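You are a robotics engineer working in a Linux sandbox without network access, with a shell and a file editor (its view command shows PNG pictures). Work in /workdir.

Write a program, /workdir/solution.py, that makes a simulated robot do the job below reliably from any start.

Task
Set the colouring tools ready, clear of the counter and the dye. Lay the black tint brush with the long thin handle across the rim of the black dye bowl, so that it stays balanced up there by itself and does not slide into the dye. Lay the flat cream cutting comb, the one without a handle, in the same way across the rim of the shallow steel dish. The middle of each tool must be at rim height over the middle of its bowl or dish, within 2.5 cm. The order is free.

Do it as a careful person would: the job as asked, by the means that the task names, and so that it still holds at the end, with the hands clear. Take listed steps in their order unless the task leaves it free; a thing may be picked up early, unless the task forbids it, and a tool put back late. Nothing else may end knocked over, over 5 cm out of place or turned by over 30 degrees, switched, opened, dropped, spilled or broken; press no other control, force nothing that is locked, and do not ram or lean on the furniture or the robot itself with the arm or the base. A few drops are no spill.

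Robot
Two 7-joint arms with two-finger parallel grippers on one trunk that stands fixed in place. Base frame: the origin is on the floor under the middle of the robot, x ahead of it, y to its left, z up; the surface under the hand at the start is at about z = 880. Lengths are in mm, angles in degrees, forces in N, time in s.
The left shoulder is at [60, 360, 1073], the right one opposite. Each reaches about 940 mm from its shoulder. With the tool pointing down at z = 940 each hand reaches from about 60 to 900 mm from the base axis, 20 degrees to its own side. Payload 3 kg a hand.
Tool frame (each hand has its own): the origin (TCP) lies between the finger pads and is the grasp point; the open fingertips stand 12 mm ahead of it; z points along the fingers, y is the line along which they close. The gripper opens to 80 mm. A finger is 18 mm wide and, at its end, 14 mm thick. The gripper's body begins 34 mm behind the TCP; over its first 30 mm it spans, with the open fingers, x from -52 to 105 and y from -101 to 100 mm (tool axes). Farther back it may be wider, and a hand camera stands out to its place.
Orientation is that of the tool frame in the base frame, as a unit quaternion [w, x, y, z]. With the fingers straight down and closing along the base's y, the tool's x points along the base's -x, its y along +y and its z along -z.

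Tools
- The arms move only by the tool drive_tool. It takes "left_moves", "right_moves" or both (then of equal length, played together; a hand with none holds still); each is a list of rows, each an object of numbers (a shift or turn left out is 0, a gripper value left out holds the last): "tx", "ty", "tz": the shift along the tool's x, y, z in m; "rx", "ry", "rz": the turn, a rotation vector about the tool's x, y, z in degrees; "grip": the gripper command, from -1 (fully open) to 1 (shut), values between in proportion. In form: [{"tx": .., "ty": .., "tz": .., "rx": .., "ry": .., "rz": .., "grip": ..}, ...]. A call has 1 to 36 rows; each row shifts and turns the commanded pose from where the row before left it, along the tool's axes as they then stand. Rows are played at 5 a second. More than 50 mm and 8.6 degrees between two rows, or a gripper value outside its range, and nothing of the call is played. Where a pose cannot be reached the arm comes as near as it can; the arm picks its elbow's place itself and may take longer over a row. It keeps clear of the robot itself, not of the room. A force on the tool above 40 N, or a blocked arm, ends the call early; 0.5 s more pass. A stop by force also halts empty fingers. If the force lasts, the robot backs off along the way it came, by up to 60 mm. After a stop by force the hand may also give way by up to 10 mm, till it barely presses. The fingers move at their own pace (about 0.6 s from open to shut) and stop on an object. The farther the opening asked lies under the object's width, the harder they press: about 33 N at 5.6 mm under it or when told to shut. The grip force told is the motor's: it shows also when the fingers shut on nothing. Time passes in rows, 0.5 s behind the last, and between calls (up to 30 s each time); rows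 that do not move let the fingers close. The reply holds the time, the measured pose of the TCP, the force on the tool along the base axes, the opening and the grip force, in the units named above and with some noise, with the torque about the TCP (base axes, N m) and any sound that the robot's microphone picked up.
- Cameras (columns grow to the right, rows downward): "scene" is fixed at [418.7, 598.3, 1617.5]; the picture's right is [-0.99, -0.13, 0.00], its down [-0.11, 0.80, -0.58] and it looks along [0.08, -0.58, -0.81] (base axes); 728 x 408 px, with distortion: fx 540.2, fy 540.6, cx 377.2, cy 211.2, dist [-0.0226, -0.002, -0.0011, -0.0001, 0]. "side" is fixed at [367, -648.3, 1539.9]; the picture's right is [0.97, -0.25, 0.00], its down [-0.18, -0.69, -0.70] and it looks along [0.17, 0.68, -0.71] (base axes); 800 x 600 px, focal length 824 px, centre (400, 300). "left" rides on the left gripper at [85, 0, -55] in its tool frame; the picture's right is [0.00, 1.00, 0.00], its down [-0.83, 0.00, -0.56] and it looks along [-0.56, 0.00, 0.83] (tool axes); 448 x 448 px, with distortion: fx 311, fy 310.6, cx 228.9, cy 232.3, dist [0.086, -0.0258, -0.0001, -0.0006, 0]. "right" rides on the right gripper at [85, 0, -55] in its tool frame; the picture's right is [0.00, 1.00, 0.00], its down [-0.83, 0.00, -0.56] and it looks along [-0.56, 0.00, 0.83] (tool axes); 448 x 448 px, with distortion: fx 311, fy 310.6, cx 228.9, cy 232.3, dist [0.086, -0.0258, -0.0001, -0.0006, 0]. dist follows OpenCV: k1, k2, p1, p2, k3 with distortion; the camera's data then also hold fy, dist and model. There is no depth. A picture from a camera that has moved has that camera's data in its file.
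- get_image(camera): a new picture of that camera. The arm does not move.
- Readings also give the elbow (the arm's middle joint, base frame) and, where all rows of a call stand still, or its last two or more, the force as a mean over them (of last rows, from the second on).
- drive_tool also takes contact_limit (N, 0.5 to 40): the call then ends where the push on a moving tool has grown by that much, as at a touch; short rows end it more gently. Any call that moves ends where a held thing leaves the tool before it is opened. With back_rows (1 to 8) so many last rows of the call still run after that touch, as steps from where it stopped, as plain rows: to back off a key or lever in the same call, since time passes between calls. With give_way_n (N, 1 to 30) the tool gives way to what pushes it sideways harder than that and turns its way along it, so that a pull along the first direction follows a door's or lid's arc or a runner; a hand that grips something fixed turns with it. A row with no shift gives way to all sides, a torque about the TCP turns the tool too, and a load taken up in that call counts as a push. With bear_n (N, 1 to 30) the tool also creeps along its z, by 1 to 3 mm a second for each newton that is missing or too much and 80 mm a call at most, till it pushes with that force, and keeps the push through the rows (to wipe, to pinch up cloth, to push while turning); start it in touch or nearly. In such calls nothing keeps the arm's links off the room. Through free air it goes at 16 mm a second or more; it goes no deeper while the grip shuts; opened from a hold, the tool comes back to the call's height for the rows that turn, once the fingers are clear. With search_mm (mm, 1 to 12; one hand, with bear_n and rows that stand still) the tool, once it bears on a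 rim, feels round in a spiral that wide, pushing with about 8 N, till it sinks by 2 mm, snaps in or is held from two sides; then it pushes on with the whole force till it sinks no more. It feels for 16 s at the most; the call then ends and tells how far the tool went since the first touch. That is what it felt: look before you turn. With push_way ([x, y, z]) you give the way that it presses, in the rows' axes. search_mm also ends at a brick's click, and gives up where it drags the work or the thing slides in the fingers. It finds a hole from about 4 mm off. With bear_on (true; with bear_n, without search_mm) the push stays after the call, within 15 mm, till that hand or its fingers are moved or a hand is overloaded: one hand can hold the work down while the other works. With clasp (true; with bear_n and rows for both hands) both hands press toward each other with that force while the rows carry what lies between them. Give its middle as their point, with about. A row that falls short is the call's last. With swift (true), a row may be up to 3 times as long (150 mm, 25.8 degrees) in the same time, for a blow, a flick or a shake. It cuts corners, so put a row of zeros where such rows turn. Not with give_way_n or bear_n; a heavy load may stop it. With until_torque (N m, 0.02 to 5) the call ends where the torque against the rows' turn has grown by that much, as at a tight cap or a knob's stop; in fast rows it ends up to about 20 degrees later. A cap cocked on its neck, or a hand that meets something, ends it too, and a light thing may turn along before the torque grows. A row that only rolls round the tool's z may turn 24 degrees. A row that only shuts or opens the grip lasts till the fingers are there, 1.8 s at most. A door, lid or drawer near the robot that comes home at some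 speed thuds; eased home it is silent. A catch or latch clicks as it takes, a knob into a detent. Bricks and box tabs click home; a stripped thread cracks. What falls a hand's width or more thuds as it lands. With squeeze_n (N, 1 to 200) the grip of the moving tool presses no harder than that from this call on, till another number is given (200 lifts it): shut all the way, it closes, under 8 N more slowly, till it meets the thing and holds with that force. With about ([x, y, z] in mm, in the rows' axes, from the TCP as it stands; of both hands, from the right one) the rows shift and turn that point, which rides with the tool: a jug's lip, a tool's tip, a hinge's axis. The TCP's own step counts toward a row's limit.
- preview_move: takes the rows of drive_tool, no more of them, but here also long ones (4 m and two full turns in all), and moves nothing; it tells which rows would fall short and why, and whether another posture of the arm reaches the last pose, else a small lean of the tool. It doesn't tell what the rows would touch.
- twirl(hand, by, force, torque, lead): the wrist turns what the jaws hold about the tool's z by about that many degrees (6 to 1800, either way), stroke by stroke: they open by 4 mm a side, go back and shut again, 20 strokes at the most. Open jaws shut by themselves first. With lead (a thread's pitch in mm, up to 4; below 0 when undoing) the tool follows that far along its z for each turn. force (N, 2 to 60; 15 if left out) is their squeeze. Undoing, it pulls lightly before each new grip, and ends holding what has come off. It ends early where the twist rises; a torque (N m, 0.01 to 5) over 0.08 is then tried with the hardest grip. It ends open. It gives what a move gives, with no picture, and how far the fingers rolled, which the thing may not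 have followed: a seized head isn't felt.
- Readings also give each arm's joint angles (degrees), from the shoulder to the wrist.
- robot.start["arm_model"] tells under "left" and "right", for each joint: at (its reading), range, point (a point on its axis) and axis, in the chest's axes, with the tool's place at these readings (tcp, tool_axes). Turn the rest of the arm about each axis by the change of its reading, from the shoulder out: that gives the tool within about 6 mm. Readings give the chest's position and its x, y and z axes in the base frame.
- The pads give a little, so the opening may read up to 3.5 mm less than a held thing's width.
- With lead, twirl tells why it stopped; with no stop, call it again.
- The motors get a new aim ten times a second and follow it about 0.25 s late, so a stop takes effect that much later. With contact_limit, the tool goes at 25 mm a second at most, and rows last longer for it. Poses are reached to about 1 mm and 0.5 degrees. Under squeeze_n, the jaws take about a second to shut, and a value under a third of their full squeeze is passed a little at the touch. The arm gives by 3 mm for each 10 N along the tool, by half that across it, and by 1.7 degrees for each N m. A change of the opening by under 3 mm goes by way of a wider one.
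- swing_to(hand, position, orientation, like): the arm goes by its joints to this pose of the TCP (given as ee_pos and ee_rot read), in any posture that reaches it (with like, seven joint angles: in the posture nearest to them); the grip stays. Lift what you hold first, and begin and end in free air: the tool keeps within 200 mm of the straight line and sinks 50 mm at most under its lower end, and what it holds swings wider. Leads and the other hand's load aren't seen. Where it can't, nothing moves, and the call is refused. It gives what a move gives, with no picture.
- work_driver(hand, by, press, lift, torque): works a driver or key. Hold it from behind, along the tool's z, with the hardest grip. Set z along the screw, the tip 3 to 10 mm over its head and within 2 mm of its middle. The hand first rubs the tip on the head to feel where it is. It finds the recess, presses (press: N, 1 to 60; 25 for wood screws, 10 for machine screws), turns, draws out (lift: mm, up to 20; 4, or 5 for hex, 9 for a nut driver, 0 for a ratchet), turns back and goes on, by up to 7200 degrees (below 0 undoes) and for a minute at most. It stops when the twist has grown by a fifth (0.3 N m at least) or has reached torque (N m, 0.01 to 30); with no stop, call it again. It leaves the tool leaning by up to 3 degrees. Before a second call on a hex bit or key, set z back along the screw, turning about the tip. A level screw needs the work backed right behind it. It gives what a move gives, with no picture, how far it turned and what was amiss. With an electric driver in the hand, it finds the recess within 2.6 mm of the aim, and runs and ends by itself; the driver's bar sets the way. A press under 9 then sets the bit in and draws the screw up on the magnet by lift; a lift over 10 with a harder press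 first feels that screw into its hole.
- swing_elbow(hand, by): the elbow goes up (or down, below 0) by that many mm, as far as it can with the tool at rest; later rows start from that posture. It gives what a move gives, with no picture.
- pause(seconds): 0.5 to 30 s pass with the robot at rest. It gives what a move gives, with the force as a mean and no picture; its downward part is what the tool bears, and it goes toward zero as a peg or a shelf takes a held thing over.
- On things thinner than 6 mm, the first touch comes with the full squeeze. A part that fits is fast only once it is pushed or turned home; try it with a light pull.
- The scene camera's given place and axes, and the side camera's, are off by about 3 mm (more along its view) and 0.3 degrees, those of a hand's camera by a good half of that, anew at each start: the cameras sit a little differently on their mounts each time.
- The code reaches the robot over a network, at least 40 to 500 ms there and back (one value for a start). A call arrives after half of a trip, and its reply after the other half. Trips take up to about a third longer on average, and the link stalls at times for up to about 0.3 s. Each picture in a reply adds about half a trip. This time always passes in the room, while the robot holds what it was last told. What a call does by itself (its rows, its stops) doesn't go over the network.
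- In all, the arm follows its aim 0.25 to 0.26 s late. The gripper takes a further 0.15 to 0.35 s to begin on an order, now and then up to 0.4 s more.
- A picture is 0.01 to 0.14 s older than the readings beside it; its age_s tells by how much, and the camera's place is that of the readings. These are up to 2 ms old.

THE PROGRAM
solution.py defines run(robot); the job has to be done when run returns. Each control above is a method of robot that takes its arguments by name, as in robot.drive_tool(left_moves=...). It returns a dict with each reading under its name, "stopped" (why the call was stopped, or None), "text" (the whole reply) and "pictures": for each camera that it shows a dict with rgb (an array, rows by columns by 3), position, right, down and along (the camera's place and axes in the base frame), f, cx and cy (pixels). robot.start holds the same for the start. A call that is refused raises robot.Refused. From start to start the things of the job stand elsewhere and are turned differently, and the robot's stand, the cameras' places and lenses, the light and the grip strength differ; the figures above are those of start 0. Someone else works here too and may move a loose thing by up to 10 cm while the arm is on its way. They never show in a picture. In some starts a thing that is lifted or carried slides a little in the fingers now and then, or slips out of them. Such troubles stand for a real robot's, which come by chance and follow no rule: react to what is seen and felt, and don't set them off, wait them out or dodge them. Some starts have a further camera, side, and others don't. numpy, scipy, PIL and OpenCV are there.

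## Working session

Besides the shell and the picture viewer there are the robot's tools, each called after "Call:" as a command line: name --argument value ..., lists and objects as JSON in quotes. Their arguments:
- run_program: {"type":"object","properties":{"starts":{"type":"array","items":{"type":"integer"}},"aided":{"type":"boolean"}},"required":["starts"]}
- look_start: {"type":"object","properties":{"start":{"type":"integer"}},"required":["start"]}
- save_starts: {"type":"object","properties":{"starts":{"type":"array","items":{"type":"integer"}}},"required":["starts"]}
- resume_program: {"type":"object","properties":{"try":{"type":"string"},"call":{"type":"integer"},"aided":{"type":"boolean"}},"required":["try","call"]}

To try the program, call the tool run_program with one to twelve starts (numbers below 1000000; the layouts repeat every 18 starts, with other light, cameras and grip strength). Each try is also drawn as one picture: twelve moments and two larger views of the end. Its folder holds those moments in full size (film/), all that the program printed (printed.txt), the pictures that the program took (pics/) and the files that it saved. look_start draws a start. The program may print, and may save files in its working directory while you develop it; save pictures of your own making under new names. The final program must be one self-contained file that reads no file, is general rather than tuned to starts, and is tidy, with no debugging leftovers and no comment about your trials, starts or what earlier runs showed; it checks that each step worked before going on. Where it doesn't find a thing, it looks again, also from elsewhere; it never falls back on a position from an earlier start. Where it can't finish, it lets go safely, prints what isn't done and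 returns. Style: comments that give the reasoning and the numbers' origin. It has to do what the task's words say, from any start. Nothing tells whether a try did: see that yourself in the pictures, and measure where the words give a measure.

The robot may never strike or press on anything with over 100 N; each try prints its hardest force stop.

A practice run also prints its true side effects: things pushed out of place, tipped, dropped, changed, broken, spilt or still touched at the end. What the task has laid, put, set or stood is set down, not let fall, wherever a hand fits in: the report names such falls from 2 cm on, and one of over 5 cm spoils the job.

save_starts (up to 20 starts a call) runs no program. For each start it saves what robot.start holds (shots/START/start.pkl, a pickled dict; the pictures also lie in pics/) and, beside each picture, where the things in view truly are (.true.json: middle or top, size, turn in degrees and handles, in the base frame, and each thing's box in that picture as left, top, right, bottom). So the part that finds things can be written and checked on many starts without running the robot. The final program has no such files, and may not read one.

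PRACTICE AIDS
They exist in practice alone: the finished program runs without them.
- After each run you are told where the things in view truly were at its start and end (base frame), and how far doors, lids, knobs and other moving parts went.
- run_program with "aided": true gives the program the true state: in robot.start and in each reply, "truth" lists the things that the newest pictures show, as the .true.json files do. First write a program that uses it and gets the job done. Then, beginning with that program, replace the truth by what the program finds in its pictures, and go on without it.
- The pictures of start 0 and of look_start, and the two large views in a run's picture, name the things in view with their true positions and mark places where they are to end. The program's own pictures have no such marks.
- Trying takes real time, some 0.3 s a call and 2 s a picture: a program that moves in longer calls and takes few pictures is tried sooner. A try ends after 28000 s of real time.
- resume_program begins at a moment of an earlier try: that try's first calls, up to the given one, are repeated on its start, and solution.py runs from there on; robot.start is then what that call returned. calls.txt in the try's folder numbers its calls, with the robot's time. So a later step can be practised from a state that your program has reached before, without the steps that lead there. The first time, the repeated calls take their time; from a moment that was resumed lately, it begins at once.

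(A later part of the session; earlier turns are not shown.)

```bash
cd /workdir && sed -n 1,420p solution.py
```

```text
"""Lay the cutting comb across the steel dish and the tint brush across the dye bowl.

Both hand cameras survey the counter from above. The four things are found by their outlines, and
stereo maps everything else, so that grips and ways can be chosen clear of it. One tool is then laid
while the other hand watches the vessel. Whatever came of that, the next survey tells what is left
to do: it is the check of the work and the way back from every mishap.

Lengths are in mm, angles in degrees and forces in N, in the base frame unless said otherwise.
"""
import collections
import contextlib
import functools
import itertools

import cv2
import numpy as np
from scipy import ndimage, sparse
from scipy.sparse.csgraph import dijkstra
from scipy.spatial import cKDTree
from scipy.spatial.transform import Rotation

COUNTER_Z = 880.0  # from the robot's description; the fingers still feel for the counter


def turn_z(angle):
    return Rotation.from_euler("z", angle, degrees=True).as_matrix()


def turn_y(angle):
    return Rotation.from_euler("y", angle, degrees=True).as_matrix()


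# ------------------------------------------------------------------------------------ the things


class Tool:
    """A flat tool. u runs along it from its middle; profile gives the half width at each u."""

    round = False

    def __init__(self, name, length, profile, thickness, sites, colour, faint, period, sure):
        self.name, self.length, self.thickness, self.period = name, length, thickness, period
        self.sites = sites  # where it can be gripped, each with a cost for being awkward
        self.colour = np.float32(colour)  # the mix of log R, G, B in which it outshines the counter
        self.faint = faint  # a step per mm of that mix below which an edge counts as grain
        self.sure = sure  # the outline score from which it counts as found
        self.profile = np.array(profile, float)
        self.width = 2 * self.profile[:, 1].max()
        corners = np.vstack([self.profile * [1, -1], self.profile[::-1]])
        points, normals = [], []
        for a, b in zip(corners, np.roll(corners, -1, axis=0)):
            count = int(np.linalg.norm(b - a) / 3.5) + 1
            points += [a + (b - a) * (k + 0.5) / count for k in range(count)]
            normals += [np.array([a[1] - b[1], b[0] - a[0]]) / np.linalg.norm(b - a)] * count
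        self.points, self.normals = np.array(points), np.array(normals)
        # The short ends alone fix the place along the tool, so they count three times.
        self.weights = 1 + 2 * np.abs(self.normals[:, 0])
        self.sides = (self.points[:, 1] > 0).astype(int)
        self.outline_z = thickness - 1
        self.footprint = np.array([(u, v * self.width / 2, 0)
                                   for u in np.linspace(-length / 2, length / 2, 13) for v in (-1, 0, 1)])

    def width_at(self, u):
        """The width that fingers 18 mm broad meet at u. By the gripper's readings a taper acts as a
        straight wedge from the tip to the widest part, and the fingers stop at its thicker side."""
        return 2 * np.interp(u + 9, *self.profile[[0, self.profile[:, 1].argmax()]].T)


class Vessel:
    """A round vessel, known by the circle of its rim."""

    round = True
    outline_z = 0

    def __init__(self, name, radius, height, sure):
        self.name, self.radius, self.rim_z, self.sure = name, radius, COUNTER_Z + height, sure
        a = np.radians(np.arange(0, 360, 4))
        self.normals = np.stack([np.cos(a), np.sin(a)], 1)
        self.points = radius * self.normals
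        self.weights, self.sides = np.ones(len(a)), np.zeros(len(a), int)


# The sizes are those of the things themselves. The brush's outline is its black part: the handle,
# the shoulder and the head, whose parallel sides are the best place to hold it; the tapering handle
# and the bristles beyond the head serve where those are out of reach. It is darker than the counter,
# and less red. The comb is about as bright as the counter but greener; it can be held anywhere, best
# near its middle. An outline scores 1 if all of it lies on sharp edges; wood grain and clutter give
# up to 0.45 for the dark things and 0.35 for the light ones.
BRUSH = Tool("tint brush", 199, [(-99.5, 2), (20, 6), (50, 19), (70, 19)], 6,
             sites={60: 0.0, 70: 0.4, 5: 1.0, -15: 1.5, 85: 2.0, -35: 2.5, -55: 4.0},
             colour=(-1.5, 0, 0.5), faint=0.08, period=360, sure=0.48)
COMB = Tool("cutting comb", 185, [(-92.5, 14.5), (92.5, 14.5)], 4,
            sites={u: (u / 60) ** 2 for u in range(-75, 76, 15)},
            colour=(-1.5, 2.6, -1.0), faint=0.02, period=180, sure=0.45)
BOWL = Vessel("dye bowl", 60.5, 56, sure=0.55)
DISH = Vessel("steel dish", 58.5, 31, sure=0.38)
# The comb goes first: the brush, once laid, lies higher and would be more in the way.
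JOBS = ((COMB, DISH), (BRUSH, BOWL))

UPWARD = 2.5  # heights are known better than places, so 1 mm above a thing counts as 2.5 beside it


class Place:
    """Where a thing is: the middle of a vessel's rim, or of a tool's underside with its heading and
    its pitch (above 0 where its +u end is the higher)."""

    def __init__(self, thing, position, heading=0.0, pitch=0.0, score=1.0):
        self.thing, self.position = thing, np.array(position, float)
        self.heading, self.pitch, self.score = heading, pitch, score
        self.axes = turn_z(heading) @ turn_y(-pitch)
        self.propped = False  # whether it lies otherwise than level on the counter or on a rim

    def distance(self, points):
        """How far the points are from the thing and from the space under it."""
        d = points - self.position.astype(np.float32)
        if self.thing.round:
            aside, above = np.hypot(d[..., 0], d[..., 1]) - self.thing.radius - 2, d[..., 2]
            # Fingertips may dip 18 mm inside the rim: that is above the dye and the dish's floor.
            inside = np.minimum(-aside - 8, above + 18)
        else:
            u, v, above = np.moveaxis(d @ self.axes.astype(np.float32), -1, 0)
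            aside = np.hypot(np.maximum(np.abs(u) - self.thing.length / 2, 0),
                             np.maximum(np.abs(v) - self.thing.width / 2, 0))
            above, inside = above - self.thing.thickness - 2, 0
        return np.maximum(np.hypot(np.maximum(aside, 0), UPWARD * np.maximum(above, 0)), inside)

    def hull(self, margin):
        """The corners of a convex body round the thing."""
        thing = self.thing
        if thing.round:
            # Both vessels narrow to about four fifths at the foot.
            rings = ((thing.radius + margin, 0), (0.8 * thing.radius + margin, COUNTER_Z - thing.rim_z))
            return self.position + [(*(r * n), z) for r, z in rings for n in thing.normals[::3]]
        u, v = thing.length / 2 + margin, thing.width / 2 + margin
        corners = itertools.product((-u, u), (-v, v), (0, thing.thickness))
        return self.position + np.array(list(corners)) @ self.axes.T


# ---------------------------------------------------------------------------------------- seeing

HIDDEN, OPEN, VESSEL = 0, 1, 2


class Picture:
    """A picture with its camera; zones tells of each pixel what is known to lie there."""

    def __init__(self, data, hand):
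        self.data, self.rgb = data, np.asarray(data["rgb"])
        # Steps of the logarithm do not change with the light or the camera's colour cast.
        self.log = np.log(self.rgb.astype(np.float32) + 10)
        self.position, self.right, self.down, self.along = (
            np.asarray(data[key], float) for key in ("position", "right", "down", "along"))
        self.zones = np.full(self.rgb.shape[:2], HIDDEN, np.uint8)
        self.zones[2:-2, 2:-2] = OPEN
        # The camera's own fingers, each a tip and a thicker root, with 2 to 3 mm to spare.
        position, axes, opening = hand
        for side, (across, along) in itertools.product((-1, 1), (((-2, 17), (14, -8)), ((4, 30), (-6, -40)))):
            box = [(x, side * (opening / 2 + y), z) for x in (-12, 12) for y in across for z in along]
            self.mark(position + np.array(box) @ axes.T, HIDDEN)

    def pixels(self, points):
        d = points - self.position
        depth = np.maximum(d @ self.along, 1e-3)
        x, y = d @ self.right / depth, d @ self.down / depth
        k1, k2, p1, p2, k3 = self.data.get("dist", np.zeros(5))
        # Far outside the picture the lens's polynomial would fold back, so it is held still there.
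        xc, yc = np.clip(x, -0.9, 0.9), np.clip(y, -0.9, 0.9)
        r2 = xc * xc + yc * yc
        gain = 1 + r2 * (k1 + r2 * (k2 + r2 * k3))
        x = x * gain + 2 * p1 * xc * yc + p2 * (r2 + 2 * xc * xc)
        y = y * gain + 2 * p2 * xc * yc + p1 * (r2 + 2 * yc * yc)
        u = self.data["f"] * x + self.data["cx"]
        v = self.data.get("fy", self.data["f"]) * y + self.data["cy"]
        return np.clip(np.stack([u, v], -1), -5000, 5000).astype(np.float32)

    def silhouette(self, hull):
        mask = np.zeros_like(self.zones)
        cv2.fillConvexPoly(mask, cv2.convexHull(np.round(self.pixels(hull)).astype(np.int32)), 1)
        return mask > 0

    def mark(self, hull, zone):
        self.zones[self.silhouette(hull) & (self.zones != HIDDEN)] = zone

    def covers(self, hull, points):
        """Which of the points lie in line with the convex body, seen from this camera."""
        pixels = np.clip(np.round(self.pixels(points)).astype(int), 0, np.array(self.zones.shape[::-1]) - 1)
        return self.silhouette(hull)[pixels[..., 1], pixels[..., 0]]

    def sample(self, image, points):
        pixels = self.pixels(points)
        return (cv2.remap(image, pixels, None, cv2.INTER_LINEAR),
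                cv2.remap(self.zones, pixels, None, cv2.INTER_NEAREST))

    def slopes(self, grid, step):
        """The picture thrown on a level grid: its slopes along x and y for each colour, and its zones."""
        plan, zones = self.sample(self.log, grid)
        plan = cv2.GaussianBlur(plan, (0, 0), max(0.8, 0.9 / step))
        # An edge is blurred over some 1.5 mm; a coarser grid takes all of it in one step.
        gx, gy = (np.gradient(plan, axis=k) / np.float32(min(step, 1.5)) for k in (0, 1))
        return gx, gy, zones * cv2.erode(np.minimum(zones, OPEN), np.ones((5, 5), np.uint8))


def level_grid(middle, z, counts, step):
    x, y = np.meshgrid(*(c + np.arange(-n, n + 1) * step for c, n in zip(middle, counts)), indexing="ij")
    return np.dstack([x, y, np.full_like(x, z)])


def edge_field(pictures, thing, grid, step):
    """The mean over the pictures of the edges on a level grid. Edges that really lie at the grid's
    height agree and stay; those above or below it blur away.

    Against the counter a tool's edge has a known sign: layers 0 and 1 point into the tool. Against
    black dye or shining steel it has not, nor has a rim: layers 2 and 3 hold the doubled angle of
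    such edges. Layer 4 tells where anything is seen at all.
    """
    total = np.zeros((5, *grid.shape[:2]), np.float32)
    for picture in pictures:
        gx, gy, zones = picture.slopes(grid, step)
        unsigned = zones != HIDDEN if thing.round else zones == VESSEL
        xx, yy, xy = (np.einsum("ijc,ijc->ij", a, b) / 3 for a, b in ((gx, gx), (gy, gy), (gx, gy)))
        total[2:4] += np.array([xx - yy, 2 * xy]) * (unsigned / (xx + yy + 0.03 ** 2))  # 0.03: the grain
        if not thing.round:
            slope = np.array([gx @ thing.colour, gy @ thing.colour])
            total[:2] += slope * ((zones == OPEN) / np.sqrt((slope ** 2).sum(0) + thing.faint ** 2))
        total[4] += zones != HIDDEN
    return total / np.maximum(total[4], 1)


def match(pictures, thing, middle, span, poses, step):
    """The places within span of middle where the thing's outline fits best, the best first.

    poses lists the (z, heading, pitch) to try. A tool scores as the worse of its two long sides,
    which a single long edge such as the counter's cannot feign. Only the comb on its dish scores as
    their mean, since its toothed side shows poorly against the steel.
    """
    weights = np.float32(thing.weights)
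    counts = (np.array(span) / step).astype(int)
    rows, columns = 2 * counts + 1
    reach = int(np.linalg.norm(thing.points, axis=1).max() / step) + 2
    base_z = poses[0][0] + thing.outline_z

    @functools.lru_cache(None)
    def layer(k):
        return edge_field(pictures, thing, level_grid(middle, base_z + 2 * step * k, counts + reach, step), step)

    best, choice = np.full((rows, columns), -1.0), np.zeros((rows, columns), int)
    mass = np.bincount(thing.sides, weights)[:, None, None]
    for index, (z, heading, pitch) in enumerate(poses):
        points = thing.points @ (turn_z(heading) @ turn_y(-pitch))[:, :2].T + [0, 0, z - poses[0][0]]
        cells = np.round(points / [step, step, 2 * step]).astype(int) + [reach, reach, 0]
        nx, ny = turn_z(heading)[:2, :2] @ thing.normals.T
        mixes = np.float32(np.array([nx, ny, nx * nx - ny * ny, 2 * nx * ny]) * weights).T
        fit, seen = np.zeros((2, len(mass), rows, columns), np.float32)
        for (i, j, k), mix, weight, side in zip(cells, mixes, weights, thing.sides):
            window = layer(k)[:, i:i + rows, j:j + columns]
            fit[side] += np.einsum("c,cij->ij", mix, window[:4])
            seen[side] += weight * window[4]
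        # Up to 40 % of the outline may be out of sight without loss.
        sides = fit / np.maximum(seen, 0.6 * mass)
        score = sides.mean(0) if (thing, z, pitch) == (COMB, DISH.rim_z, 0) else sides.min(0)
        choice[score > best] = index
        best = np.maximum(best, score)
    peaks = np.argwhere(best == ndimage.maximum_filter(best, int(40 / step)))
    places = []
    for i, j in sorted(peaks, key=lambda peak: -best[tuple(peak)])[:20]:
        z, heading, pitch = poses[choice[i, j]]
        x, y = middle[:2] + (np.array([i, j]) - counts) * step
        places.append(Place(thing, (x, y, z), heading, pitch, best[i, j]))
    return places


def refine(cameras, place, leaning):
    """Fit a rough place finely. The two cameras disagree by up to 5 mm, which would blur their
    mean, so each is fitted alone."""
    turns = [0] if place.thing.round else np.arange(-2.25, 2.3, 0.75)
    rises, tips = ((0, -6, -3, 3, 6), (0, -3, -1.5, 1.5, 3)) if leaning else ([0], [0])
    poses = [(place.position[2] + rise, place.heading + turn, place.pitch + tip)
             for rise, turn, tip in itertools.product(rises, turns, tips)]
    fits = [match(pictures, place.thing, place.position, (7, 7), poses, 0.9)[0] for pictures in cameras]
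    best = max(fits, key=lambda fit: fit.score)
    if best.score > 0:
        weights = [max(fit.score - 0.7 * best.score, 0) for fit in fits]
        best.position = np.average([fit.position for fit in fits], axis=0, weights=weights)
    return best


def locate(cameras, thing, middle, span, poses, possible, leaning=False):
    """The best place of the thing that is possible, or None. cameras holds each camera's pictures."""
    rough = match(sum(cameras, []), thing, np.asarray(middle, float), span, poses, 2.5)
    places = [refine(cameras, place, leaning) for place in list(filter(possible, rough))[:3]]
    return max(places, key=lambda place: place.score, default=None)


def teeth_misfit(picture, place):
    """Over how many mm the teeth of the comb between the fingers belie its place along its own axis.

    From so close the camera shows little more than the 90 mm on its side of the fingers. They hold
    an end of the comb, or else its middle, where the teeth change from 3.3 to 1.9 mm apart.
    """
    step = 0.25
    u = np.arange(-200, 200, step)
    grid = place.position + np.dstack(np.broadcast_arrays(u[:, None], np.arange(-8, 9), 3)) @ place.axes.T
    strip, zones = picture.sample(picture.log, grid)
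    # The fine teeth need 3 pixels each to show.
    pixels_per_mm = np.linalg.norm(np.gradient(picture.pixels(grid[:, 8]), step, axis=0), axis=1)
    sharp = ndimage.binary_erosion((zones[:, 8] != HIDDEN) & (pixels_per_mm > 1.6), iterations=4)
    slope = np.gradient(strip.mean((1, 2)), step) * sharp
    coarse, fine = (np.abs(ndimage.gaussian_filter1d(slope * np.exp(1j * w * u), 2 / step)) / w
                    for w in 2 * np.pi / np.array([3.3, 1.9]))
    # Teeth ripple the log shade by about 0.1, and wood by a hundredth of that.
    seen = np.sign(coarse - fine) * (np.maximum(coarse, fine) > 0.02)
    shifts = np.arange(-105, 106)
    along = u - shifts[:, None]
    expected = np.sign(along) * (np.abs(along) < COMB.length / 2)
    misfits = np.min([((way * expected != seen) & sharp).sum(1) * step for way in (-1, 1)], axis=0)
    return misfits[np.abs(shifts) <= 7].min() - misfits.min()


def still_fits(picture, place):
    """Whether no place within 100 mm, as far as a thing may be moved, fits a picture clearly better.
    The margins are about half of what a shift by 25 mm makes."""
    if place.thing is COMB:  # its outline is the same all along
        return teeth_misfit(picture, place) < 9
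    poses = [(place.position[2], place.heading, 0)]
    spans = (8 if place.thing.round else 11, 105)  # seen from close by, a tool seems up to 10 mm off
    here, best = (match([picture], place.thing, place.position, (span, span), poses, 1.5)[0] for span in spans)
    return here.score > best.score - 0.1


def stands_still(before, after, place):
    """Whether a vessel is still where it was, told from two pictures from the same viewpoint.

    A rim that is mostly hidden is hard to know by its circle, so the vessel's whole look in the
    first picture is sought in the second, as far as 110 mm around. It correlates by about 0.9 with
    itself and by 0.4 at most with other things.
    """
    step, half, around = 1.5, 56, 74
    grid = level_grid(place.position, place.position[2], (half + around,) * 2, step)
    fields, seen = [], []
    for picture in (before, after):
        gx, gy, zones = picture.slopes(grid, step)
        slope = np.dstack([gx.mean(2), gy.mean(2)])
        seen.append(np.float32(zones != HIDDEN))
        fields.append(slope / np.sqrt((slope ** 2).sum(2, keepdims=True) + 0.03 ** 2) * seen[-1][..., None])
    inner = (slice(around, -around),) * 2
    mask = (seen[0] * before.covers(place.hull(4), grid))[inner]
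    template = fields[0][inner] * mask[..., None]
    energy = (template ** 2).sum(2)

    def correlate(image, kernel):
        return cv2.matchTemplate(np.float32(image), np.float32(kernel), cv2.TM_CCORR)

    least = 0.2 * energy.sum() + 1e-6  # less than a fifth of the vessel proves little
    score = correlate(fields[1], template) / np.sqrt(
        np.maximum(correlate(seen[1], energy), least) * np.maximum(correlate((fields[1] ** 2).sum(2), mask), least))
    here = score[around - 4:around + 5, around - 4:around + 5].max()
    return here > max(0.55, score.max() - 0.03)


# -------------------------------------------------------------------------------------- the room


def stereo_points(a, b):
    """The points that two pictures of one hand camera, taken side by side, both show."""
    if (b.position - a.position) @ a.right < 0:
        a, b = b, a
    base = np.linalg.norm(b.position - a.position)
    across = (b.position - a.position) / base
    along = a.along - across * (a.along @ across)
    along /= np.linalg.norm(along)
    rows, columns = a.zones.shape
    f, most = a.data["f"], 128  # over a base of 70 mm, a shift of 128 px is 170 mm from the camera
    u, v = np.meshgrid(np.arange(-most, columns) - columns / 2, np.arange(rows) - rows / 2)
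    rays = u[..., None] / f * across + v[..., None] / f * np.cross(along, across) + along
    (rgb_a, zones_a), (rgb_b, zones_b) = (p.sample(p.rgb, p.position + 100 * rays) for p in (a, b))
    # P1 and P2 are OpenCV's advice for 5 x 5 blocks in colour.
    matcher = cv2.StereoSGBM_create(0, most, 5, P1=600, P2=2400, disp12MaxDiff=1, uniquenessRatio=10,
                                    speckleWindowSize=100, speckleRange=1, mode=cv2.STEREO_SGBM_MODE_HH)
    shift = matcher.compute(rgb_a, rgb_b) / 16.0
    partner = np.clip(np.round(np.arange(columns + most) - shift).astype(int), 0, columns + most - 1)
    good = (shift > 10) & (zones_a != HIDDEN) & (np.take_along_axis(zones_b, partner, 1) != HIDDEN)
    rays, shift = rays[good], shift[good]
    # The errors of the camera's mount offset all shifts alike; the counter tells by how much.
    excess = shift - f * base * rays[:, 2] / (COUNTER_Z - a.position[2])
    if np.any(np.abs(excess) < 3):
        shift = shift - np.median(excess[np.abs(excess) < 3])
    return a.position + rays * (f * base / shift)[:, None]


class Room:
    """What stands on the counter: the job's things by their places, and a map of all the rest."""

    CELL = 4.0
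    CORNER = np.array([300.0, -680.0, COUNTER_Z])  # the map spans all that the hands can reach
    SHAPE = (200, 340, 32)

    def __init__(self, pairs):
        self.clouds = [(a, b, stereo_points(a, b)) for a, b in pairs]
        self.places = {}
        level = [np.isfinite(self.tops(cloud[np.abs(cloud[:, 2] - COUNTER_Z) < 5])) for _, _, cloud in self.clouds]
        level = ndimage.binary_opening(np.sum(level, axis=0) >= 2, iterations=3)
        counter = np.zeros(self.SHAPE[:2], np.uint8)
        if level.any():
            cv2.fillConvexPoly(counter, cv2.convexHull(cv2.findNonZero(level.astype(np.uint8))), 1)
        self.inland = ndimage.distance_transform_edt(counter) * self.CELL  # how far from its edge
        self.map_clutter()

    def cells(self, points):
        size = points.shape[-1]
        index = np.floor((points - self.CORNER[:size].astype(np.float32)) / self.CELL).astype(np.int32)
        return tuple(np.clip(index[..., k], 0, self.SHAPE[k] - 1) for k in range(size))

    def tops(self, cloud):
        top = np.full(self.SHAPE[:2], -np.inf)
        np.maximum.at(top, self.cells(cloud[:, :2]), cloud[:, 2] - COUNTER_Z)
        return ndimage.maximum_filter(top, 3)

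    def map_clutter(self):
        """Map all but the things in places. Those are left out with what stereo makes of them: dye,
        steel and the comb's teeth fool it, and it smears a rim up to 35 mm outward."""
```

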